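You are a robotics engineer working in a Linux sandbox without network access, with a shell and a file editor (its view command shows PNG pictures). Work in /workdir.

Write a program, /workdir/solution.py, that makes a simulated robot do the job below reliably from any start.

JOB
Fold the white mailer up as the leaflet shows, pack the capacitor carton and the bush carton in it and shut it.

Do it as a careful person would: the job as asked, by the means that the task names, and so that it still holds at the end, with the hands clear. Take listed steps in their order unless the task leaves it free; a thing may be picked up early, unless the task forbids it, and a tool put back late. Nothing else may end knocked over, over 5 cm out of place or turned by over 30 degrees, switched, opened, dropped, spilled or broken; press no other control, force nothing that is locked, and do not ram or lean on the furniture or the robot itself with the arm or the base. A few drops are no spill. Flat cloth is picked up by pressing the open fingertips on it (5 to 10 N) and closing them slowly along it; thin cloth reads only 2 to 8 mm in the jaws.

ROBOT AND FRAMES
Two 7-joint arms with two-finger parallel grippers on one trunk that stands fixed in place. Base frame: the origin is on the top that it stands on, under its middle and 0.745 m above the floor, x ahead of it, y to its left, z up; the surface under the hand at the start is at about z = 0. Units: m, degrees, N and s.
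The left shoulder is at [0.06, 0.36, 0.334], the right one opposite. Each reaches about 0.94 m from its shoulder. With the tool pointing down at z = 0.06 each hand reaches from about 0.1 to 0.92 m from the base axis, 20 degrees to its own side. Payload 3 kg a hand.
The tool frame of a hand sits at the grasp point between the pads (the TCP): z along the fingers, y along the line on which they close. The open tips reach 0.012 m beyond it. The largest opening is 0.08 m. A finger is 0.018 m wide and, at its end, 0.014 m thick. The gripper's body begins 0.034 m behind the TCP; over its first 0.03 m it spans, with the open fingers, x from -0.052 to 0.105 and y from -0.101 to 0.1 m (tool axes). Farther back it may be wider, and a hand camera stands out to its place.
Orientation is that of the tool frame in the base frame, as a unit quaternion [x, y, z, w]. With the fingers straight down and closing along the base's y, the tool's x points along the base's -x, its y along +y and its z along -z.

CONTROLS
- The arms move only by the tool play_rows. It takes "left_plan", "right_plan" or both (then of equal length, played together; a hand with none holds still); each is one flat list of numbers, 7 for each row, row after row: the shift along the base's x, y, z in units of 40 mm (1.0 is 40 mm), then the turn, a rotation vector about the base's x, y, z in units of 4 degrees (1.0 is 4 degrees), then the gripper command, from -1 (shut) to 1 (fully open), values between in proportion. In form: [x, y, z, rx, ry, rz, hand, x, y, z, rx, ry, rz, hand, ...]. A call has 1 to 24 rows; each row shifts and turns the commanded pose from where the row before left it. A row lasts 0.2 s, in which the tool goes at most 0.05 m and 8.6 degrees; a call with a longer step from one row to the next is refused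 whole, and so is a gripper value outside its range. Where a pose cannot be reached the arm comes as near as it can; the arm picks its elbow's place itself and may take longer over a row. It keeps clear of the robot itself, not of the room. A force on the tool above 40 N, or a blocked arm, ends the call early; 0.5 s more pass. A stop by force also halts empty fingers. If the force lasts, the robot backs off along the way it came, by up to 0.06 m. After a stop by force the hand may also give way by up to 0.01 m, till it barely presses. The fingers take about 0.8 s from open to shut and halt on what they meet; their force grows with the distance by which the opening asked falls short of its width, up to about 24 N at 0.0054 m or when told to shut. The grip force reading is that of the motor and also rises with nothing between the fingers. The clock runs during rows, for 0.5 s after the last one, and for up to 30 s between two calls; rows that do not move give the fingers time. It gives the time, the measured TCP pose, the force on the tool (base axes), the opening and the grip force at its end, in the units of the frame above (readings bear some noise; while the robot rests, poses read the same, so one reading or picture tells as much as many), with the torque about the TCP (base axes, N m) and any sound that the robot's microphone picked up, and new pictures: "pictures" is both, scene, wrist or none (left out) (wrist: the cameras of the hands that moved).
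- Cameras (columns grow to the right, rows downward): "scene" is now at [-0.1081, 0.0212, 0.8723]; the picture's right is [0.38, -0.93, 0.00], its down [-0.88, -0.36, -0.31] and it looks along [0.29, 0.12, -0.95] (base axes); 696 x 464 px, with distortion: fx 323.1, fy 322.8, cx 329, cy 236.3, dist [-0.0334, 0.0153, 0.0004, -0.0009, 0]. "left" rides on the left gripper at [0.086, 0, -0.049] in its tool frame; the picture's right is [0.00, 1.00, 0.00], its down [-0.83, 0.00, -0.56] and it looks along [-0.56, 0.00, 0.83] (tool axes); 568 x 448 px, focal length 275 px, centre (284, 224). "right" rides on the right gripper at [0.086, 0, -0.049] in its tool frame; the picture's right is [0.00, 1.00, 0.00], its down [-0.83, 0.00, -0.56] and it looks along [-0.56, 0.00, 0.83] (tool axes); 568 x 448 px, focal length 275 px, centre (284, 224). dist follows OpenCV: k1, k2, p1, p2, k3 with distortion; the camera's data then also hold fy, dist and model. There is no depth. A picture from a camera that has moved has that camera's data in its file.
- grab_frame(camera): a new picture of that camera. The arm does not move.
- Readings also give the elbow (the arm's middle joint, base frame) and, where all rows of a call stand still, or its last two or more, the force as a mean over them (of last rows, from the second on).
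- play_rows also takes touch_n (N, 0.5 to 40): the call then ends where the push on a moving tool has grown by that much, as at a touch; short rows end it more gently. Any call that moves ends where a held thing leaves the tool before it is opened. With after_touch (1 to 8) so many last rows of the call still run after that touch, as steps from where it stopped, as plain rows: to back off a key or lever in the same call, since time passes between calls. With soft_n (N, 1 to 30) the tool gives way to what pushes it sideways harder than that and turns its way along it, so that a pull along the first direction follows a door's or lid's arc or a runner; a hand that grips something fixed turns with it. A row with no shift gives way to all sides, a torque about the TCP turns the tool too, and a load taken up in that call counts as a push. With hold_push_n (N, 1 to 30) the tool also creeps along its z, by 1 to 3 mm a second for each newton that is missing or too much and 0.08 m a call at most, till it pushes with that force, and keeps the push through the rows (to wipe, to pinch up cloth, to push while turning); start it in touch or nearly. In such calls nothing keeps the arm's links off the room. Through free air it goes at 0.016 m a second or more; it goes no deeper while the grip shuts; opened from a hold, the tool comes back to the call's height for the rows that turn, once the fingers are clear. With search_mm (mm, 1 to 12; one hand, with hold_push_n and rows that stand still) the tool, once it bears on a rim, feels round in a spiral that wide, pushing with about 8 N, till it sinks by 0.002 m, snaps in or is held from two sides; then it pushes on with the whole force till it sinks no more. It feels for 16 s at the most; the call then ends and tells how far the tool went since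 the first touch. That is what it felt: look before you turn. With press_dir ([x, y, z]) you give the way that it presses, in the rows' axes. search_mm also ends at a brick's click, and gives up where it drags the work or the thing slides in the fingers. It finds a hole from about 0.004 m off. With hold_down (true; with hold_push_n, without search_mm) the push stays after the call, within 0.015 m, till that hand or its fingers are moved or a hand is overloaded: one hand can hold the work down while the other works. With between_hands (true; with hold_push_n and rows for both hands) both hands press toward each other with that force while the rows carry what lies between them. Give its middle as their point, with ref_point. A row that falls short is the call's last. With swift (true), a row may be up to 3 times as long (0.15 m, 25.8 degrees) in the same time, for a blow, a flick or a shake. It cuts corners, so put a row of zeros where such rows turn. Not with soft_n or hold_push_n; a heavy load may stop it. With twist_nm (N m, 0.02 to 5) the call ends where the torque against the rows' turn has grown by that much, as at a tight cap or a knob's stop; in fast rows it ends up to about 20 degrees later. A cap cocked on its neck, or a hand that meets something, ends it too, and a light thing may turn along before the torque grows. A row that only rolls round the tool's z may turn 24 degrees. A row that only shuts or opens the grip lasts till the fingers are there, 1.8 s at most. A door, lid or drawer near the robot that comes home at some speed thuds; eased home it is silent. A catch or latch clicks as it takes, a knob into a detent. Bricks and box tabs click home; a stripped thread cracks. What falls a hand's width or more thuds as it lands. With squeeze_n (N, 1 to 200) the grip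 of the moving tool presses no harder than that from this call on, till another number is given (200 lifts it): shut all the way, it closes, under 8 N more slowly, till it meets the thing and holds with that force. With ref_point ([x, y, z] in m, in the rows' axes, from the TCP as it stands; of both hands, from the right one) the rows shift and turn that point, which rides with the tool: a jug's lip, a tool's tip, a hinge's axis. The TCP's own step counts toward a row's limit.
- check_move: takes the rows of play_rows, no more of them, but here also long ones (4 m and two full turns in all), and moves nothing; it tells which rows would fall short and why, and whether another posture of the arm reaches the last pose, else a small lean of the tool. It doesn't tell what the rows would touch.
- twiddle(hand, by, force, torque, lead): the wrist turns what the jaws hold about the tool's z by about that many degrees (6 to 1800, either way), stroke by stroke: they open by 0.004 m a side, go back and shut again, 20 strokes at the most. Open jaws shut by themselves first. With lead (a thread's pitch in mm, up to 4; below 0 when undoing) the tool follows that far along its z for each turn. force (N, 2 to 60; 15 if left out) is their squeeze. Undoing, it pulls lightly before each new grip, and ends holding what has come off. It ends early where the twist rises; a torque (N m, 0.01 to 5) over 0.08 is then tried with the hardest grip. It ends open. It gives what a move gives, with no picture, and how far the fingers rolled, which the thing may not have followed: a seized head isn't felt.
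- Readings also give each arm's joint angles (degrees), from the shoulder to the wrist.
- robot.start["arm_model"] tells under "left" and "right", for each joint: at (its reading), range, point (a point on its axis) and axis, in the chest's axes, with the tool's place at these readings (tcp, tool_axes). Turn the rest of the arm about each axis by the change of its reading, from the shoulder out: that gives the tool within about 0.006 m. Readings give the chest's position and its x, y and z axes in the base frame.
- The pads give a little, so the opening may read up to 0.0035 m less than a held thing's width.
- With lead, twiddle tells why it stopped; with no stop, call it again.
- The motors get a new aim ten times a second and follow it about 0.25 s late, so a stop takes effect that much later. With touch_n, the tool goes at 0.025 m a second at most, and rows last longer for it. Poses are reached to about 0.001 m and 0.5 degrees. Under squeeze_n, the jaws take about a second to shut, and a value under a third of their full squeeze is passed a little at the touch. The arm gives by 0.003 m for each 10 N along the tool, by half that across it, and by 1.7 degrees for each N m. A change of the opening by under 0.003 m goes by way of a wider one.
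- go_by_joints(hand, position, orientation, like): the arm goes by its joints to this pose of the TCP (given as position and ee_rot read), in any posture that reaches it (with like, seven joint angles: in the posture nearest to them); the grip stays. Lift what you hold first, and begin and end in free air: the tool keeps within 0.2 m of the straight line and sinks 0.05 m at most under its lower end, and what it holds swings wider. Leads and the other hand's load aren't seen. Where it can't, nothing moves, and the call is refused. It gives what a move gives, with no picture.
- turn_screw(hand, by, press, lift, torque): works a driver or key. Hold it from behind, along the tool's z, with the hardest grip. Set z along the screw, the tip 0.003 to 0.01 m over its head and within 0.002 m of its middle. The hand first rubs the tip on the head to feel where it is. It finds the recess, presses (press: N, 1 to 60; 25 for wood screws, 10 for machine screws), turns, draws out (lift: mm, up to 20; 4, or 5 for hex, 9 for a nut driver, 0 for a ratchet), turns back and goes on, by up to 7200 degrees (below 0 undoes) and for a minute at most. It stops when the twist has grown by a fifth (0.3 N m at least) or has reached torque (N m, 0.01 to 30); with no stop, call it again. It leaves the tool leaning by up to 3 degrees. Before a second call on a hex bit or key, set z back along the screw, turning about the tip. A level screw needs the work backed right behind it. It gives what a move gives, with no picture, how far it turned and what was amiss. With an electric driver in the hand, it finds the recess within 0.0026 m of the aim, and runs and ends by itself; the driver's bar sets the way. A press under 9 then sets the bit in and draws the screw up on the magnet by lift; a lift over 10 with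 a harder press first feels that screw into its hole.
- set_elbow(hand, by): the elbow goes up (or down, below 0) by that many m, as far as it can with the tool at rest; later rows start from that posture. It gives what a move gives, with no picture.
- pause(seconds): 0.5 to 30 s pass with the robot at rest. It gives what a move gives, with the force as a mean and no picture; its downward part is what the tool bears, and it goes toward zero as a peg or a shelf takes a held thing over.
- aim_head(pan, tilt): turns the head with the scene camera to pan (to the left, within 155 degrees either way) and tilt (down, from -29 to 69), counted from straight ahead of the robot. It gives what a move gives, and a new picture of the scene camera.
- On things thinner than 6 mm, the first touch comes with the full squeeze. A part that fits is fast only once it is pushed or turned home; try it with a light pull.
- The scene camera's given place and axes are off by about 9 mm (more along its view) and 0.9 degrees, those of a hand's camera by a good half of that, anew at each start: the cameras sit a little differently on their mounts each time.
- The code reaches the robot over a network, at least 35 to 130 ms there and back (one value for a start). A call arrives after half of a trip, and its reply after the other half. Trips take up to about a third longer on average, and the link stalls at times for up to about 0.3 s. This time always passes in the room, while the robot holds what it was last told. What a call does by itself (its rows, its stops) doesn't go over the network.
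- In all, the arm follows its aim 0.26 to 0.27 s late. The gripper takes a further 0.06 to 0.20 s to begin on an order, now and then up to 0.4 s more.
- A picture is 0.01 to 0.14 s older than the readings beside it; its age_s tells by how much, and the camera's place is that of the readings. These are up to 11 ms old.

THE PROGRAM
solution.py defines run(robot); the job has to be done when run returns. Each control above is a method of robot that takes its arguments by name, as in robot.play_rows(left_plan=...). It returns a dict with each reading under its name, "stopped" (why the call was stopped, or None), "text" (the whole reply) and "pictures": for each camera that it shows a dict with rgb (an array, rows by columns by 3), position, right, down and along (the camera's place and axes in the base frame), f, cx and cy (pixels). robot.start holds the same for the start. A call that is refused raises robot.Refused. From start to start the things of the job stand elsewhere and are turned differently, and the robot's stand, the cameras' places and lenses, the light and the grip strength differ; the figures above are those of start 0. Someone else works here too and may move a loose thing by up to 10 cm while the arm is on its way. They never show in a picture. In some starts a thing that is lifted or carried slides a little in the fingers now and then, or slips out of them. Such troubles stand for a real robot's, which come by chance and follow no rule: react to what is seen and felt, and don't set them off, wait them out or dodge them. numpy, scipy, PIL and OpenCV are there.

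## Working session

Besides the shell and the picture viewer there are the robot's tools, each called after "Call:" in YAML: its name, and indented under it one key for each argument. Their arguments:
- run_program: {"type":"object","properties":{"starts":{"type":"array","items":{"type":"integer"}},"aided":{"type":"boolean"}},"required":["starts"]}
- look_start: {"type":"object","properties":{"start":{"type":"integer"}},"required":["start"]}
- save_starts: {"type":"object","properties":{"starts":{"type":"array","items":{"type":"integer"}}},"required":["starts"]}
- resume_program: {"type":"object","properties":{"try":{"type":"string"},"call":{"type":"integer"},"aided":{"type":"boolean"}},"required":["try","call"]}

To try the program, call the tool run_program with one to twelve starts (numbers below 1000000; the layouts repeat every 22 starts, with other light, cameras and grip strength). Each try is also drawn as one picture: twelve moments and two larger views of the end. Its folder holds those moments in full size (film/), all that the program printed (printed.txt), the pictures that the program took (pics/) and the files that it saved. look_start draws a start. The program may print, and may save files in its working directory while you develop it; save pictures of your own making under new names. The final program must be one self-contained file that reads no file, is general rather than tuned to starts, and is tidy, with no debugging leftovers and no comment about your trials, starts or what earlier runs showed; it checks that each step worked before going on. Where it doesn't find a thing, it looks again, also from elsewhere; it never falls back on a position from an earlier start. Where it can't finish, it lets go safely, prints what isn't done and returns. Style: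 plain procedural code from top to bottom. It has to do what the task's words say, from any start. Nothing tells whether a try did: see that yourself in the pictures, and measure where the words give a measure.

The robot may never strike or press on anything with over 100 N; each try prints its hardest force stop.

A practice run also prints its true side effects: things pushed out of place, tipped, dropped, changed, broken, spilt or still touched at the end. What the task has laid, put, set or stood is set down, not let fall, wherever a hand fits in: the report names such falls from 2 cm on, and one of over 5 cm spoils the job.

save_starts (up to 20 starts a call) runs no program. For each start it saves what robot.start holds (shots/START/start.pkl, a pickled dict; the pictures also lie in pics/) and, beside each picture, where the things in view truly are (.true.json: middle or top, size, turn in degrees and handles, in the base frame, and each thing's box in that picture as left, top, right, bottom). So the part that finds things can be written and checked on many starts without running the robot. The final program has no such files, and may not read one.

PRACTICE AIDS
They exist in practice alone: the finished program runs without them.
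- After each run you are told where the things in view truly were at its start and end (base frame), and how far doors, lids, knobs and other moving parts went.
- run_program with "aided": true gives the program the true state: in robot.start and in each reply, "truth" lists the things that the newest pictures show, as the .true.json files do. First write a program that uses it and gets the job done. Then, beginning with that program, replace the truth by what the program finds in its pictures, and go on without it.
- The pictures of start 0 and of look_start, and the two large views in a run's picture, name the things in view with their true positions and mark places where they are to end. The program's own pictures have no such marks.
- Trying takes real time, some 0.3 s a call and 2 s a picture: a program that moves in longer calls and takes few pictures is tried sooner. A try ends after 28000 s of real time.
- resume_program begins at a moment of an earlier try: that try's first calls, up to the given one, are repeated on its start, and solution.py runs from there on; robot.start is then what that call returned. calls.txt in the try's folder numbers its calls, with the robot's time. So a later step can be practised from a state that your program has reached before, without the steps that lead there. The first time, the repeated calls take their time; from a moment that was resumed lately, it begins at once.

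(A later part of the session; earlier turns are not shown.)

View /tmp/sheet.png

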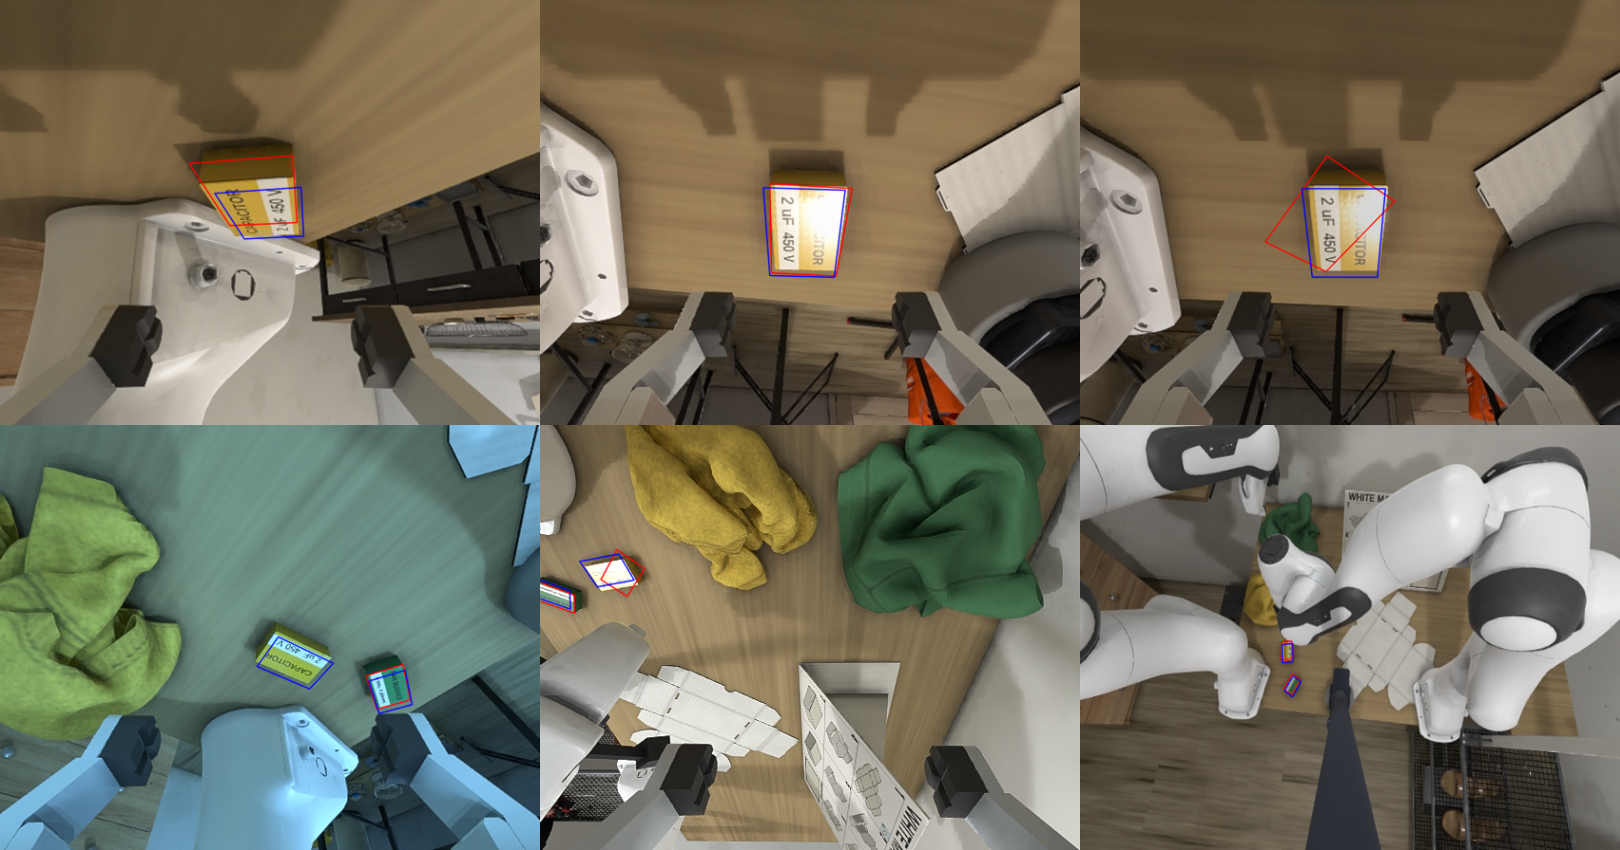

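```bash
cd /workdir && cat src/a_motion.py && cat src/b_model.py
```

```text
"""Fold the flat mailer, pack the two cartons in it and shut it.

Lengths are in mm and angles in degrees.
A hand's pose is [x, y, z, heading, lean_x, lean_y, gap]: the point between the fingertips'
ends, the side that the camera is on, the way that the wrist leans, and the jaws' opening.
The mailer's frame lies under the middle of its floor, with x toward the front wall.
A side is 1 for the mailer's left and -1 for its right; the hand of that side does the work
on it while the other hand holds the front wall.
"""
from functools import partial
from types import SimpleNamespace

import cv2
import numpy as np
from scipy.spatial.transform import Rotation

HAND = {1: 'left', -1: 'right'}
SIDE = {'left': 1, 'right': -1}
SHOULDER = {'left': np.array([60., 360.]), 'right': np.array([60., -360.])}
PARK = {'left': [235, 115, 330, 75, 0, 0, 80], 'right': [285, -600, 330, -135, 11, 11, 80]}
WATCH = {'left': [255, 45, 230, 75, 0, 0, 80], 'right': [335, -150, 220, -55, 0, 0, 80]}
ASIDE = [395, -310, 230, -120, 0, 0, 80]    # the right hand, between those two
AWAY = {'left': PARK['left'], 'right': ASIDE}
ALOFT = [500, -440, 450, -135, 0, 0, 80]    # the right hand, with its arm well off the table
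TRIES = 3
TIP = 12.3      # from the TCP to the fingertips' ends
FINGER = 14     # thickness of a fingertip
CARTONS = {'capacitor carton': (62, 40, 18), 'bush carton': (55, 36, 17)}

# robot, its last reading, each hand's commanded pose, and what is known of the things
now = SimpleNamespace()


class Trouble(Exception):
    """A step did not go as planned."""


# ---------------------------------------------------------------- poses

def sind(angle):
    return np.sin(np.radians(angle))


def cosd(angle):
    return np.cos(np.radians(angle))


def wrap(angle, period=360):
    return (angle + period / 2) % period - period / 2


def bearing(vector):
    return np.degrees(np.arctan2(vector[1], vector[0]))


def rotation(vector):
    return Rotation.from_rotvec(vector, degrees=True).as_matrix()


def spin(angle):
    return rotation([0, 0, angle])


def tool_axes(pose):
    return rotation([-pose[5], pose[4], 0]) @ spin(pose[3]) @ np.diag([1., -1, -1])


def tcp(pose):
    """The TCP of a pose, in m."""
    return (np.asarray(pose[:3]) - tool_axes(pose)[:, 2] * TIP) / 1000


def pose_of(point, axes, near, gap):
    """The pose with these tool axes whose heading is the nearest to `near`."""
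    up = -axes[:, 2]
    level = np.hypot(up[0], up[1])
    lean = up[:2] / max(level, 1e-9) * bearing([up[2], level])
    heading = bearing(rotation([lean[1], -lean[0], 0]) @ axes[:, 0])
    return np.r_[point, near + wrap(heading - near), lean, gap]


def changed(pose, **parts):
    pose = np.array(pose, float)
    for name, value in parts.items():
        pose[['x', 'y', 'z', 'heading', 'lean_x', 'lean_y', 'gap'].index(name)] = value
    return pose


def raised(pose, by):
    return changed(pose, z=pose[2] + by)


def at(x, y, z, heading=0, lean_x=0, lean_y=0, gap=0, side=1, finger=0, by=(0, 0, 0)):
    """The pose that puts a point of the hand at a place in the mailer's frame.

    That point lies `by` (tool axes) from the middle between the fingertips, or from the pad of
    a finger (1 or -1 along the tool's y). With side -1 everything is mirrored.
    """
    turn = spin(now.box[2])
    pose = np.r_[turn @ [x, side * y, z] + [*now.box[:2], 0], side * heading + now.box[2],
                 turn[:2, :2] @ [lean_x, side * lean_y], gap]
    pose[:3] -= tool_axes(pose) @ [by[0], side * (by[1] + finger * gap / 2), by[2]]
    return pose


def in_box(pose):
    """A pose in the mailer's frame."""
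    turn = spin(-now.box[2])
    return np.r_[turn @ np.subtract(pose[:3], [*now.box[:2], 0]), pose[3] - now.box[2],
                 turn[:2, :2] @ pose[4:6], pose[6]]


def measured(hand, near=None):
    axes = Rotation.from_quat(now.reading[hand + '_ee_rot']).as_matrix()
    point = np.array(now.reading[hand + '_position']) * 1000 + axes[:, 2] * TIP
    return pose_of(point, axes, now.aim[hand][3] if near is None else near, opening(hand))


def opening(hand):
    return now.reading[hand + '_width'] * 1000


def force(hand):
    """The force on a hand, in the mailer's axes."""
    felt = now.reading.get(hand + '_mean force', now.reading[hand + '_ft_force'])
    return spin(-now.box[2]) @ felt


# ---------------------------------------------------------------- the arms' postures

def chain(hand, joints):
    """The TCP (m), the tool's axes, and a point and the axis of each joint."""
    model = now.arms[hand]
    points, axes = np.array(model['point']), np.array(model['axis'])
    turn, shift = np.eye(3), np.array(now.reading['chest position'], float)
    for i, step in enumerate(rotation(axes * np.subtract(joints, model['at'])[:, None])):
        point = points[i].copy()
        points[i], axes[i] = turn @ point + shift, turn @ axes[i]
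        turn = turn @ step
        shift = points[i] - turn @ point
    return turn @ model['tcp'] + shift, turn @ np.array(model['tool_axes']).T, points, axes


def jacobian(tip, points, axes):
    return np.vstack([np.cross(axes, tip - points).T, .3 * axes.T])


def pose_error(pose, tip, axes):
    turn = Rotation.from_matrix(tool_axes(pose) @ axes.T).as_rotvec()
    return np.degrees(np.r_[tcp(pose) - tip, .3 * turn])


def nearest_posture(hand, pose, joints, count=7):
    """The joint angles nearest to these that reach the pose; only the first `count` move."""
    joints = np.array(joints, float)
    for _ in range(30):
        tip, turn, points, axes = chain(hand, joints)
        error = pose_error(pose, tip, turn)
        if np.linalg.norm(error) < .01:
            break
        step = np.linalg.lstsq(jacobian(tip, points, axes)[:, :count], error, rcond=1e-3)[0]
        joints[:count] += step * min(1, 12 / np.abs(step).max())
    return joints


def posture(hand, pose, swing=0):
    """Joint angles for a pose with the elbow up and the forearm rolled by about `swing`."""
    side, unit = SIDE[hand], np.eye(7)
    base = -side * bearing(pose[:2] - SHOULDER[hand])
    joints = np.array([base, 10, 0, 140, swing, 30, side * pose[3] - 180 + base - swing])
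    signs = np.array([-side, 1, -side])
    for _ in range(40):
        tip, turn, points, axes = chain(hand, joints)
        axes[:3], points[:3] = np.eye(3), points[1]     # the shoulder as one ball joint
        weights = np.array([1, 2.5, 12 * (joints[3] > 172), 6 * (joints[5] < -29)])
        wishes = np.array([unit[4], axes[3, 1] * unit[0] - axes[3, 0] * unit[1], unit[3], unit[5]])
        misses = [swing - joints[4], -np.degrees(axes[3, 2]), 172 - joints[3], -29 - joints[5]]
        step = np.linalg.lstsq(
            np.vstack([3000 * jacobian(tip, points, axes), wishes * weights[:, None], .7 * unit]),
            np.r_[3000 * pose_error(pose, tip, turn), misses * weights, np.zeros(7)],
            rcond=None)[0]
        step *= min(1, 12 / np.abs(step).max())
        shoulder = (Rotation.from_rotvec(step[:3], degrees=True)
                    * Rotation.from_euler('ZYZ', joints[:3] * signs, degrees=True))
        a, b, c = shoulder.as_euler('ZYZ', degrees=True) * signs
        joints = np.r_[(a, b, c) if abs(c) < 90 else (wrap(a + 180), -b, wrap(c + 180)),
                       joints[3:] + step[3:]]
        if np.abs(step).max() < .1:
            break
    if abs(joints[1]) < 4:      # an upright upper arm turns at its first joint alone
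        joints = nearest_posture(hand, pose, joints + joints[2] * (unit[0] - unit[2]))
    return joints


def posture_with_roll(hand, pose, roll):
    """Joint angles for a pose with the last joint at `roll`, which sets the wrist's place."""
    joints = posture(hand, pose)
    for angle in np.linspace(joints[6], roll, 8)[1:]:
        joints = nearest_posture(hand, pose, np.r_[joints[:6], angle], 6)
    return joints


# ---------------------------------------------------------------- moving

def plan(start, poses):
    """The flat list of rows that leads from one pose through the others."""
    rows = []
    for pose in poses:
        turn = Rotation.from_matrix(tool_axes(pose) @ tool_axes(start).T).as_rotvec(degrees=True)
        rows += [*(tcp(pose) - tcp(start)) / .04, *turn / 4, np.clip(pose[6] / 40 - 1, -1, 1)]
        start = pose
    return [float(value) for value in rows]


def note(reply, hands):
    """Take over the readings after a move. Returns why it stopped or fell short, if it did."""
    now.reading = reply
    now.clicks += reply['text'].count('click')
    debug_reply(reply)  #D
    why = reply['stopped'] or ('out of reach' if 'out of reach' in reply['text'] else '')
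    for hand in SIDE if reply['stopped'] else hands:
        error = measured(hand) - now.aim[hand]
        if why:
            now.aim[hand][:6] += error[:6]
        elif np.linalg.norm(error[:3]) > 5 + np.linalg.norm(force(hand)) / 1.5:
            now.aim[hand][:3] += error[:3]
    return why


def play(paths, rest=0, holding=False, roughly=False, **options):
    """Move each hand through its poses, one row for each, and then rest for so many rows."""
    count = max(map(len, paths.values())) + rest
    paths = {hand: list(path) + [path[-1]] * (count - len(path)) for hand, path in paths.items()}
    size = int(np.ceil(count / np.ceil(count / 24)))
    first = 0
    while first < count:
        parts = {hand: path[first:first + size] for hand, path in paths.items()}
        try:
            reply = now.robot.play_rows(
                **{hand + '_plan': plan(now.aim[hand], part) for hand, part in parts.items()},
                **options)
        except now.robot.Refused as refusal:
            raise Trouble(f'a move was refused: {refusal}')
        for hand, part in parts.items():
            now.aim[hand] = np.array(part[-1], float)
        why = note(reply, paths)
        if roughly and why == 'out of reach':
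            why = ''
        if why and (holding or 'left the tool' not in why):
            raise Trouble(why)
        if why:     # card that only brushed the fingers has left them: go on from there
            distances = sum(np.linalg.norm((part - measured(hand))[:, :6], axis=1)
                            for hand, part in parts.items())
            first += int(distances.argmin())
        else:
            first += size


def go(hand, *way, step=30, turn=7, **options):
    """Move a hand along straight lines through these poses, `step` mm a row at the most."""
    start, path = now.aim[hand], []
    for pose in np.array(way, float):
        angle = np.linalg.norm((pose - start)[3:6])
        distance = np.linalg.norm(tcp(pose) - tcp(start)) * 1000
        count = int(max(1, np.ceil(distance / step - 1e-6), np.ceil(angle / turn)))
        path += list(np.linspace(start, pose, count + 1)[1:])
        start = pose
    play({hand: path}, **options)


def set_gap(hand, gap, **options):
    go(hand, changed(now.aim[hand], gap=gap), rest=3, **options)


def wait(seconds):
    now.reading = now.robot.pause(seconds=seconds)


def reachable(hand, *way):
    rows = plan(now.aim[hand], np.array(way, float))
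    text = now.robot.check_move(**{hand + '_plan': rows})['text']
    open('texts.txt', 'a').write(f'CHECK {np.round(way[-1])} {text}\n====\n')  #D
    return 'short by' not in text


def by_joints(hand, pose, joints):
    reply = now.robot.go_by_joints(
        hand=hand, position=tcp(pose).tolist(), like=joints.tolist(),
        orientation=Rotation.from_matrix(tool_axes(pose)).as_quat().tolist())
    now.aim[hand][:6] = pose[:6]
    why = note(reply, [hand])
    if why:
        raise Trouble(why)


def hop(hand, pose, joints, stride=30):
    """Go to a pose and a posture in hops so short that the hand keeps to the straight line."""
    if abs(pose[6] - now.aim[hand][6]) > 1:
        go(hand, changed(now.aim[hand], gap=pose[6]))
    start = np.array(now.reading[hand + '_joint angles'])
    count = int(np.abs(joints - start).max() / stride) + 2
    try:
        for via, like in zip(np.linspace(now.aim[hand], pose, count)[1:],
                             np.linspace(start, joints, count)[1:]):
            by_joints(hand, via, nearest_posture(hand, via, like))
    except now.robot.Refused:
        print('   hop refused', hand, np.round(via), np.round(like), str(__import__('sys').exc_info()[1])[:110])  #D
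        go(hand, pose)


def glide(hand, *way, swing=0):
    """Move through free air, arriving at each pose in a well-defined posture."""
    for pose in np.array(way, float):
        hop(hand, pose, posture(hand, pose, swing))


def settle(hand, swing=0):
    glide(hand, now.aim[hand], swing=swing)


def carry(goal, *hands, lift=0, holding=True):
    """Move the hands as one with the mailer, so that it comes to the goal (x, y, turn)."""
    held = {hand: in_box(now.aim[hand]) for hand in hands}
    change = goal - now.box
    count = int(max(np.hypot(*change[:2]) / 12, abs(change[2]) / 4, abs(lift) / 8)) + 1
    paths = {hand: [] for hand in hands}
    for i, now.box in enumerate(np.linspace(now.box, goal, count + 1)[1:], 1):
        for hand in hands:
            paths[hand].append(raised(at(*held[hand]), lift * i / count))
    play(paths, rest=1, holding=holding)


# ---------------------------------------------------------------- the mailer's shape

def make_panels():
    """Each panel of the flat blank: what it hangs on, its hinge, and its corners (x, y)."""
    def panel(parent, hinge, axis, corners, side=1):
        return SimpleNamespace(parent=parent, hinge=np.array([hinge[0], side * hinge[1], 1.5]),
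                               axis=np.array([side * axis[0], axis[1], 0]),
                               corners=np.array(corners, float) * [1, side])

    def both(half):
        return half + [(x, -y) for x, y in half[::-1]]

    def across(half):
        return half + [(-x, y) for x, y in half[::-1]]

    panels = {
        'floor': panel(None, (0, 0), (0, 0), both([(52.5, 88), (-52.5, 88)])),
        'front': panel('floor', (52.5, 0), (0, -1),
                       both([(52.5, 85), (111, 85), (111, 11), (102, 6)])),
        'back': panel('floor', (-52.5, 0), (0, 1), both([(-52.5, 85), (-111.5, 85)])),
        'lid': panel('back', (-111.5, 0), (0, 1), both([(-111.5, 77), (-212.5, 77)])),
        'tuck': panel('lid', (-212.5, 0), (0, 1),
                      both([(-212.5, 72), (-241, 72), (-252, 70), (-261, 62), (-263.5, 50)])),
    }
    ear = [(55.5, 85), (55.5, 129), (59, 132.5), (93, 132.5), (107.5, 108), (109, 85)]
    wing = [(-113.5, 77), (-117.5, 90), (-129, 105), (-141, 115), (-156, 125.5), (-187, 125.5),
            (-204, 77)]
    for side in (1, -1):
        flap = partial(panel, axis=(1, 0), side=side)
        panels['front ear', side] = flap('front', (0, 85), corners=ear)
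        panels['back ear', side] = flap('back', (0, 85), corners=[(-x, y) for x, y in ear])
        panels['wing', side] = flap('lid', (0, 77), corners=wing)
        panels['outer', side] = flap('floor', (0, 88), corners=across([(53.6, 88), (53.6, 147.5)]))
        panels['top', side] = flap(('outer', side), (0, 147.5),
                                   corners=across([(50, 147.5), (50, 154)]))
        panels['inner', side] = flap(('top', side), (0, 154), corners=across(
            [(49.5, 154), (47, 209.5), (36.5, 209.5), (36.5, 212.5), (18.5, 212.5), (18.5, 209.5)]))
    return panels


PANELS = make_panels()
```

```bash
cd /workdir && cat src/b_vision.py
```

```text
def make_outline():
    """Points along the panels' edges, each with one farther along and one inside the panel."""
    slots = [[(x - 10.7, y - 2), (x + 10.7, y - 2), (x + 10.7, y + 2), (x - 10.7, y + 2)]
             for x in (-27.5, 27.5) for y in (-81, 81)]
    loops = [(i, panel.corners, 1) for i, panel in enumerate(PANELS.values())]
    rows = []
    for number, corners, inward in loops + [(0, np.array(slot), -1) for slot in slots]:
        inward *= np.sign(cv2.contourArea(np.float32(corners), True))
        for start, end in zip(corners, np.roll(corners, -1, 0)):
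            length = np.linalg.norm(end - start)
            count = round(length / 7)
            inside = spin(90)[:2, :2] @ (end - start) * inward * 4.5 / length
            for share in (np.arange(count) + .5) / count:
                point = start + share * (end - start)
                hinges = [i for i, panel in enumerate(PANELS.values())
                          if i and number in (i, NAMES.index(panel.parent))
                          and abs((point - panel.hinge[:2]) @ panel.axis[1::-1]) < .1
                          and all(cv2.pointPolygonTest(np.float32(part.corners), point, True) > -.1
                                  for part in (panel, PANELS[panel.parent]))]
                trio = [point, point + (end - start) / count, point + inside]
                rows.append((np.c_[trio, [1.5] * 3, [1] * 3], number, max(hinges, default=0)))
    points, panel, hinge = map(np.array, zip(*rows))
    return SimpleNamespace(points=points, panel=panel, hinge=hinge)


def carried_by(name):
    """The numbers of a panel and of all that hang on it."""
    return [NAMES.index(name)] + [number for child, panel in PANELS.items()
                                  if panel.parent == name for number in carried_by(child)]


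NAMES = list(PANELS)
OUTLINE = make_outline()
SLABS = np.array([[[*panel.corners.min(0) + 1, .7], [*panel.corners.max(0) - 1, 2.3]]
                  for panel in PANELS.values()])


def rigid(turns, shifts):
    matrices = np.tile(np.eye(4), (len(turns), 1, 1))
    matrices[:, :3, :3], matrices[:, :3, 3] = rotation(turns), shifts
    return matrices


def panel_frames(folds):
    """For each set of fold angles, what takes each panel of the flat blank to its place."""
    frames = {None: np.eye(4)}
    for angles, (name, panel) in zip(folds.T, PANELS.items()):
        turn = rigid(angles[:, None] * panel.axis, panel.hinge)
        turn[:, :3, 3] -= turn[:, :3, :3] @ panel.hinge
        frames[name] = frames[panel.parent] @ turn
    return np.stack([frames[name] for name in NAMES], 1)


# ---------------------------------------------------------------- pictures

MOUNT_DOUBTS = np.array([5, 5, 10, .7, .7, .7])     # a camera's shift and turn, in its own axes
POST = [[[-46, -46, 0], [46, 46, 40]], [[-28, -28, 0], [28, 28, 700]]]


def hand_blocks(hand, own):
    """Boxes round the parts of a hand, in its tool frame."""
    half = opening(hand) / 2
    blocks = [[[-33, -104, -100], [33, 104, -33]], [[-55, -45, -90], [-30, 45, -42]],
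              [[-46, -46, -300], [46, 46, -95]]]
    for way in (1, -1):
        blocks += [[[-11, way * (half - 1), -8], [10, way * (half + 15), 13]],
                   [[-12, way * (half - 1), -36], [11, way * (half + 27), -14]]]
    return blocks if own else blocks + [[[30, -32, -105], [118, 32, -36]]]


def take_view(camera):
    """Take a picture and tell pale card from wood in it."""
    reply = now.robot.grab_frame(camera=camera)
    debug_view(reply, camera)  #D
    picture = reply['pictures'][camera]
    pose = np.eye(4)
    pose[:3] = np.transpose([picture[key] for key in ('right', 'down', 'along', 'position')])
    pose[:3, 3] *= 1000
    rgb = cv2.GaussianBlur(picture['rgb'].astype(np.float32), (0, 0), .7) + 1
    red, blue = rgb[..., 0], rgb[..., 2]
    ratios = (blue / red)[red > 60]
    wood, white = [np.median(np.r_[ratios[abs(ratios - usual) < .16], usual]) for usual in (.55, .96)]
    pale = (blue / red - wood) / (white - wood)
    tone = np.maximum(pale * red / np.median(np.r_[red[abs(pale) < .2], 150]), -.05)
    blocks, tools = list(POST), [np.eye(4)] * len(POST)
    for hand in SIDE:
        parts = hand_blocks(hand, hand == camera)
        turn = Rotation.from_quat(now.reading[hand + '_ee_rot']).as_rotvec(degrees=True)
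        blocks += parts
        tools += [*rigid([turn] * len(parts), np.multiply(now.reading[hand + '_position'], 1000))]
    return SimpleNamespace(
        camera=camera, pose=pose, rgb=rgb, pale=pale, tone=np.float32(tone), slopes={},
        blocks=np.array(blocks), tools=np.array(tools), dist=picture.get('dist'),
        focal=np.array([picture['f'], picture.get('fy', picture['f'])]),
        centre=np.array([picture['cx'], picture['cy']]) - .5)


def to_camera(view, places, mounts=None):
    """What takes the frames of things at these places (x, y, turn) to the camera's frame."""
    mounts = now.mounts[view.camera][None] if mounts is None else mounts
    return (np.linalg.inv(view.pose @ rigid(mounts[:, 3:], mounts[:, :3]))
            @ rigid(places * [0, 0, 1], places * [1, 1, 0]))


def project(view, matrices, points):
    """The pixels of points (with a fourth coordinate of 1), for each of these matrices."""
    local = points.reshape(len(points), -1, 4) @ matrices[:, :3].transpose(0, 2, 1)
    flat = local[..., :2] / np.maximum(local[..., 2:], .01)
    if view.dist is not None:
        square = np.minimum((flat ** 2).sum(-1, keepdims=True), 2)
        flat *= 1 + square * (view.dist[0] + square * view.dist[1])
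    return (flat * view.focal + view.centre).reshape(len(local), *points.shape[1:-1], 2)


def sample(image, pixels):
    """An image's values at the nearest pixels, and 0 outside it."""
    columns, rows = np.moveaxis(np.rint(pixels).astype(int), -1, 0)
    padded = np.pad(image, [(1, 1), (1, 1), (0, 0)][:image.ndim])
    return padded[np.clip(rows + 1, 0, len(image) + 1), np.clip(columns + 1, 0, image.shape[1] + 1)]


def in_picture(view, pixels):
    return np.all((pixels > 4) & (pixels < np.subtract(view.tone.shape[::-1], 5)), axis=-1)


def first_hit(points, frames, blocks):
    """How far along the ray to each point (1: at the point) a block comes, in the camera's frame."""
    turns = np.float32(frames[..., :3, :3]).swapaxes(-1, -2)
    rays = turns @ np.float32(points[:, None, :, :3]).swapaxes(-1, -2) + 1e-9
    eye = -turns @ frames[..., :3, 3:]
    low, high = [np.float32(corner[..., None] - eye) / rays for corner in blocks.swapaxes(0, 1)]
    enter, leave = np.minimum(low, high).max(2), np.maximum(low, high).min(2)
    return np.where((enter < leave) & (leave > 0), enter, np.inf).min(1)


def slopes(view, blur):
    """How the picture's tone steps at each pixel, compared with the tone there."""
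    if blur not in view.slopes:
        tone = cv2.GaussianBlur(view.tone, (0, 0), blur)
        view.slopes[blur] = (np.dstack(np.gradient(tone)[::-1]) * np.float32(2 * np.hypot(blur, 1.2))
                             / (tone[..., None] + .2))
    return view.slopes[blur]


# ---------------------------------------------------------------- seeing the mailer

def visible_edges(view, box, folds, chosen=slice(None)):
    """The outline on the faces turned to the camera, flat and folded, and which of it stands out.

    An edge stands out where no card lies behind it, or where its dark cut face shows.
    """
    frames, matrix = panel_frames(folds), to_camera(view, box[None])[0]
    panel, hinge = OUTLINE.panel[chosen], OUTLINE.hinge[chosen]
    inside = (np.linalg.inv(matrix @ frames)[..., 2, 3] > 1.5)[:, panel]
    flat = OUTLINE.points[chosen] + np.where(inside, 1.5, -1.5)[..., None, None] * [0, 0, 1, 0]
    folded = flat @ frames[:, panel].swapaxes(-1, -2)
    points, outward = folded[:, :, 0] @ matrix.T, (folded[:, :, 0] - folded[:, :, 2]) @ matrix.T
    bare = np.isinf(first_hit(points + .7 * outward, matrix @ frames, SLABS))
    cut_shows = (points * outward).sum(-1) < -np.linalg.norm(points, axis=-1)
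    robot = to_camera(view, np.zeros((1, 3))) @ view.tools
    return flat, folded, (np.where(hinge, bare & ~inside & (folds[:, hinge] > 50), bare | cut_shows)
                          & (first_hit(points, matrix @ frames, SLABS) > 1)
                          & (first_hit(points, robot[None], view.blocks) > 1))


def edge_normals(pixels):
    """The outward normals of the outline's pieces in the picture, and their lengths."""
    normals = (pixels[..., 1, ::-1] - pixels[..., 0, ::-1]) * [1, -1]
    lengths = np.linalg.norm(normals, axis=-1, keepdims=True) + 1e-9
    depths = ((pixels[..., 0, :] - pixels[..., 2, :]) * normals).sum(-1, keepdims=True) / lengths
    return normals / lengths * np.sign(depths), np.minimum(lengths[..., 0], 8), abs(depths[..., 0])


def agreement(view, pixels, blur):
    """How well each piece of the outline lies on an edge of card (-1 to 1), and its length."""
    normals, lengths, depths = edge_normals(pixels)
    offsets = np.array([-1.5, 0, 1.5] if blur < 1 else [0])[:, None, None, None]
    steps = -(sample(slopes(view, blur), pixels[..., 0, :] + offsets * normals) * normals).sum(-1)
    wood = np.clip(1 - 3 * sample(view.pale, pixels[..., 2, :] - blur * normals), 0, 1)
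    return (np.clip(steps.max(0), -.2, 1) - .8 * wood * np.clip(depths + blur - 1.2, 0, 1),
            lengths * in_picture(view, pixels[..., 0, :]))


def grid(*axes):
    return np.stack(np.meshgrid(*axes), -1).reshape(-1, len(axes))


def fold_angles():
    return np.array([now.fold[name] for name in NAMES], float)


def best_places(view, places, folds, spacing, blur):
    """Narrow a grid of places down to a few at which the outline agrees best with the picture."""
    unobstructed = SimpleNamespace(**{**vars(view), 'blocks': 0 * view.blocks})
    _, folded, shown = visible_edges(unobstructed, now.box, folds[None])
    points = folded[shown][None, ::1 + shown.sum() // 110]
    steps = grid(*[[-1, 0, 1]] * 3) * spacing * [1, 1, .5]
    keep = 1 + len(places) // 200
    for steps, blur in ((np.zeros((1, 3)), blur), (steps / 3, blur / 2), (steps / 7, blur / 3)):
        places, scores = (places[:, None] + steps).reshape(-1, 3), []
        for part in np.array_split(places, len(places) // 1500 + 1):
            values, lengths = agreement(view, project(view, to_camera(view, part), points), blur)
            scores += [*(values * (lengths > 0)).sum(1)]
        ranked, places = places[np.argsort(scores)[::-1]], places[:0]
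        while len(ranked) and len(places) < keep:
            places = np.r_[places, ranked[:1]]
            ranked = ranked[np.abs(ranked - ranked[0]).max(1) > 1.1 * spacing]
    return list(places[:5])


def best_folds(view, box, folds, doubts):
    """Try the folds one by one; the less one is doubted, the more it takes to change it."""
    known, folds = fold_angles(), folds.copy()
    for number in np.flatnonzero(doubts > 3):
        chosen = np.isin(OUTLINE.panel, carried_by(NAMES[number]))
        step = 1.5 if chosen.sum() > 100 else 3
        angles = known[number] + step * np.arange(-3 * doubts[number] // step, 3 * doubts[number] // step + 1)
        angles = angles[(angles > -step) & (angles < 125)]
        tries = np.tile(folds, (len(angles), 1))
        tries[:, number] = angles
        _, folded, shown = visible_edges(view, box, tries, chosen)
        values, lengths = agreement(view, project(view, to_camera(view, box[None]), folded), .5)
        scores = ((values - .35) * lengths * shown).sum(1)
        folds = tries[np.argmax(scores - 5 * abs(angles - known[number]) / doubts[number])]
    return folds


def edge_offsets(view, pixels, reach):
    """How far outward from each piece of the outline the picture has an edge, and how clearly."""
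    normals, lengths, _ = edge_normals(pixels)
    offsets = np.arange(-reach - .5, reach + .6, .25)
    lines = np.float32(pixels[:, :1] + offsets[:, None] * normals[:, None])
    tones = cv2.remap(view.tone, lines, None, cv2.INTER_CUBIC)
    drops, offsets = tones[:, :-4] - tones[:, 4:], offsets[2:-2]
    best = np.argmax(drops * np.exp(-(offsets / reach) ** 2 / 8), axis=1)
    pick = np.arange(len(best)), best
    clarity = np.clip(3.5 * drops[pick] / (tones[:, 2:-2][pick] + .2) - .4, 0, 1)
    return offsets[best], normals, (clarity * (abs(offsets[best]) < reach) * lengths / 30
                                    * in_picture(view, pixels[:, 0]))


def refine(views, state, known, doubts, reaches):
    """Fit place, folds and camera mount (one vector) to the edges, minding what is known."""
    for reach in reaches:
        tries = state + np.vstack([np.zeros(len(state)), .01 * np.eye(len(state))])
        frames = panel_frames(tries[:, 3:-6]).swapaxes(-1, -2)
        rows, misses = [np.diag(1 / doubts)], [(known - state) / doubts]
        for view in views:
            flat, _, shown = visible_edges(view, state[:3], state[None, 3:-6])
            if not shown.any():
                continue
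            pixels = project(view, to_camera(view, tries[:, :3], tries[:, -6:]),
                             flat[shown] @ frames[:, OUTLINE.panel[shown[0]]])
            offsets, normals, weights = edge_offsets(view, pixels[0], reach)
            weights = np.sqrt(weights / (1 + (3 * offsets / reach) ** 2))
            rows.append(((pixels[1:, :, 0] - pixels[0, :, 0]) * normals).sum(-1).T * 100 * weights[:, None])
            misses.append(offsets * weights)
        state = state + np.linalg.lstsq(np.vstack(rows), np.hstack(misses), rcond=None)[0]
    return state


def match(view, state):
    """How well the picture bears out the outline: as evidence in pixels, and as a share."""
    _, folded, shown = visible_edges(view, state[:3], state[None, 3:-6])
    pixels = project(view, to_camera(view, state[None, :3], state[None, -6:]), folded)
    values, lengths = [part[shown] for part in agreement(view, pixels, .5)]
    return (values - .35) @ lengths, values @ lengths / (lengths.sum() + 60)


def fit_mailer(view, place, doubts, spread):
    """The mailer's place and folds, sought from this place; `spread` is how far off it may be."""
    folds, mount = fold_angles(), now.mounts[view.camera]
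    known = np.r_[now.box, folds, mount]
    spreads = np.r_[spread, spread, spread / 2, np.minimum(doubts, 10),
                    MOUNT_DOUBTS * (1e-3 if view.camera in now.calibrated else 1)]
    state = np.r_[place, best_folds(view, place, folds, doubts), mount]
    state = refine([view], state, known, spreads, (6, 4, 3))
    state[3:-6] = best_folds(view, state[:3], state[3:-6], doubts)
    state = refine([view], state, known, spreads, (3, 2, 2))
    evidence, share = match(view, state)
    return SimpleNamespace(state=state, evidence=evidence, share=share)


def fold_doubts(worked_on):
    """How far each fold may be from what is known of it."""
    return np.array([1 if name in now.latched or name == 'floor' or 'top' in name
                     else 28 if name in worked_on or now.retrying
                     else 5 if now.fold[name] > 4 else .5 for name in NAMES])


def locate(camera, worked_on=()):
    """Bring the mailer's place and folds up to date from a new picture, if that shows it."""
    view, doubts, folds = take_view(camera), fold_doubts(worked_on), fold_angles()
    near, far = np.arange(-18, 19, 6), np.arange(-132, 133, 12)
    best = fit_mailer(view, now.box, doubts, 2 if now.holder else 6)
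    places = best_places(view, now.box + grid(near, near, near / 2), folds, 6, 3)
    if best.share < .6:
        places += best_places(view, now.box + grid(far, far, far[4:-4] / 2), folds, 12, 6)
    for place in places:
        other = fit_mailer(view, place, doubts, 30)
        if other.evidence > best.evidence + 25:
            best = other
    debug_fit(view, best, worked_on)  #D
    if best.share > .42:
        now.box, now.fold = best.state[:3], dict(zip(NAMES, best.state[3:-6]))
    return best.share > .42


def look(hand, pose=None, expected=None, still=False):
    """Look at the mailer with a hand; `expected` are the folds that the last step should give."""
    pose = np.array(WATCH[hand] if pose is None else pose, float)
    if np.abs(pose - now.aim[hand]).max() > 1:
        glide(hand, pose)
    before, expected = now.box, expected or {}
    now.fold.update(expected)
    check(any(locate(camera, expected) for camera in (hand, HAND[-SIDE[hand]], 'scene')),
          'the mailer is not to be seen')
    check(not still or np.linalg.norm((now.box - before)[:2]) < 15, 'the mailer has been moved')


def spot_blank(camera):
    """Find the flat blank anywhere on the table, if this camera shows it."""
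    view = take_view(camera)
    places = grid(np.arange(-60, 660, 20), np.arange(-660, 660, 20), np.arange(-90, 270, 10))
    middles = project(view, to_camera(view, places), np.array([[[0, 0, 3, 1]]]))[:, 0]
    now.box = places.mean(0)
    places = np.r_[places[:1], places[sample(view.pale, middles) > .4]]
    best = max((fit_mailer(view, place, np.full(len(NAMES), .1), 3000)
                for place in best_places(view, places, fold_angles(), 20, 6)),
               key=lambda fit: fit.evidence)
    debug_fit(view, best, ())  #D
    now.box = best.state[:3]
    return best.share > .42


def find_mailer():
    for lookout in (PARK['left'], [370, -60, 300, 80, 0, 0, 80]):
        glide('left', lookout)
        if spot_blank('scene') or spot_blank('left'):
            return glide('left', PARK['left'])
        now.robot.aim_head(pan=-20, tilt=69)
    raise Trouble('the blank is not to be seen')


def calibrate(hand):
    """Find out how a hand's camera sits on its mount, from three pictures of the flat blank."""
    if hand == 'right':
        glide('left', PARK['left'])
        glide('right', ASIDE)
    views = []
    for x, y, heading in [*now.box[:2], 0] + np.array([(100, 0, 90), (100, 0, 0), (80, 120, 20)]):
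        glide(hand, [x, y, 170, SIDE[hand] * heading, 0, 0, 80])
        views.append(take_view(hand))
    look(hand, now.aim[hand])
    fit_mount(views, 20)
    if hand == 'right':
        glide('right', ASIDE)
        fit_mount([take_view('scene')], .5)


def fit_mount(views, spread):
    camera = views[0].camera
    known = np.r_[now.box, np.zeros(len(NAMES) + 6)]
    doubts = np.r_[spread, spread, spread / 4, [.1] * len(NAMES), MOUNT_DOUBTS]
    state = refine(views, known, known, doubts, (14, 10, 6, 4, 3, 2, 2, 2))
    print('   mount', camera, state[-6:], [round(match(view, state)[1], 2) for view in views])  #D
    check(all(match(view, state)[1] > .45 for view in views), 'the pictures do not agree')
    now.box, now.mounts[camera] = state[:3], state[-6:]
    now.calibrated.add(camera)


# ---------------------------------------------------------------- seeing the cartons

def carton_probes(size, margin):
    """Points on and round a carton: place, the way that they face, and the part that they test."""
    half, up = np.array(size) / 2, np.array([0, 0, 1])
    probes = [((x, y, 2), up, int(-.9 < y < -.15 and size[2] == min(size))) for x, y in grid(
        np.linspace(-.93, .93, 8), [-.96, -.8, -.5, -.25, -.03, .15, .75, .92])]
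    for normal in np.array([(1, 0, 0), (0, 1, 0), (-1, 0, 0), (0, -1, 0)]):
        for i, share in enumerate(np.linspace(-.9, .9, 9)):
            foot = normal + share * np.cross(up, normal)
            beside = foot + normal / half * (margin + 2.5 * (i % 3))
            probes += [(foot + (.3 + .6 * (i % 3)) * up, normal - .2 * up, 2),
                       (beside, normal, 3), (beside + 2 * up, -normal, 3)]
    points, normals, parts = map(np.array, zip(*probes))
    return np.c_[points * half, np.ones(len(points))], normals, parts


def carton_evidence(view, name):
    """How much each pixel speaks for the carton's top, its label, its sides and what is round it."""
    red, green, blue = np.moveaxis(view.rgb + 6, -1, 0)
    if name == 'bush carton':
        colour = np.clip((green / np.maximum(red, blue) - 1.07) * 10, 0, 1)
    else:
        limit = np.interp(red, [215, 255], [.54, .85])       # bright light washes yellow out
        colour = np.clip((limit - blue / green) * 12, 0, 1) * (green > .68 * red) * (green < red)
    glare = np.clip((green - 225) / 20, 0, 1)
    return np.dstack([np.maximum(colour, .7 * glare), .6 * np.clip(1.5 * view.pale, 0, 1) * (1 - colour),
                      .4 * colour, -2 * np.maximum(colour, .15 * glare)]) / 2


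def fit_carton(view, evidence, size):
    """The score and the place of the best match for a carton that lies with this size."""
    points, normals, parts = carton_probes(size, 1.7 * view.pose[2, 3] / view.focal[0])
    rows, columns = np.nonzero(evidence[..., 2] > .1)
    eye = np.linalg.inv(to_camera(view, np.zeros((1, 3)))[0])
    rays = np.c_[(np.c_[columns, rows] - view.centre) / view.focal, np.ones(len(rows))] @ eye[:3, :3].T
    rays = rays[rays[:, 2] < -.6 * np.linalg.norm(rays, axis=1)]
    spots = eye[:2, 3] + rays[:, :2] * (size[2] - 5 - eye[2, 3]) / rays[:, 2:]
    spots = spots[np.linalg.norm(spots - SHOULDER['right'], axis=1) < 720]
    places = np.unique(np.c_[np.round(spots / 20) * 20, np.zeros(len(spots))], axis=0)
    score, near = 0, np.arange(-2, 3)
    for steps, keep in ((grid([-5, 5], [-5, 5], np.arange(0, 360, 30)), 20),
                        (grid(3 * near, 3 * near, 6 * near), 30),
                        (grid(near, near, 2 * near), 1)):
        if not len(places):
            return 0, None
        places = (places[:, None] + steps).reshape(-1, 3)
        matrices = to_camera(view, places)
        facing = np.linalg.inv(matrices)[:, :3, 3] @ normals.T > (points[:, :3] * normals).sum(1)
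        pixels = project(view, matrices, points[None])
        scores = sum((sample(evidence[..., part], pixels[:, parts == part]) * facing[:, parts == part]).sum(1)
                     / (facing[:, parts == part].sum(1) + .1) for part in range(4))
        score, places = scores.max(), places[np.argsort(scores)[-keep:]]
    return score, places[0]


def spot_carton(name, *cameras):
    """Bring a carton's place up to date from the new picture that shows it best, if any does."""
    views = [take_view(camera) for camera in cameras]
    length, width, height = CARTONS[name]
    sizes = [(length, width, height), (length, height, width), (width, height, length)]
    for size in sizes if now.retrying else sizes[:1]:
        score, place = max((fit_carton(view, carton_evidence(view, name), size) for view in views),
                           key=lambda fit: fit[0])
        debug_carton(name, views[0], size, score, place)  #D
        if score > .56:
            now.cartons[name] = SimpleNamespace(place=place, size=size)
            return True
        views = views[:1]   # without its label, a carton is only told from close by
    return False


def search_carton(name):
    """Look for a carton with all cameras, and then with the right hand from other places."""
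    for lookout in (None, (290, -560), (120, -700), (340, -300), (150, 200)):
        if lookout:
            approach(np.array(lookout))
            glide('right', raised(now.aim['right'], 120))
        if spot_carton(name, 'right', 'scene', 'left'):
            return
    raise Trouble(f'the {name} is not to be seen')


def find_carton(name):
    """Look at a carton from close by."""
    for _ in range(TRIES):
        place = now.cartons[name].place
        approach(place)
        if not spot_carton(name, 'right'):
            search_carton(name)
        elif np.linalg.norm((now.cartons[name].place - place)[:2]) < 50:
            return
    raise Trouble(f'the {name} cannot be seen from close by')
```

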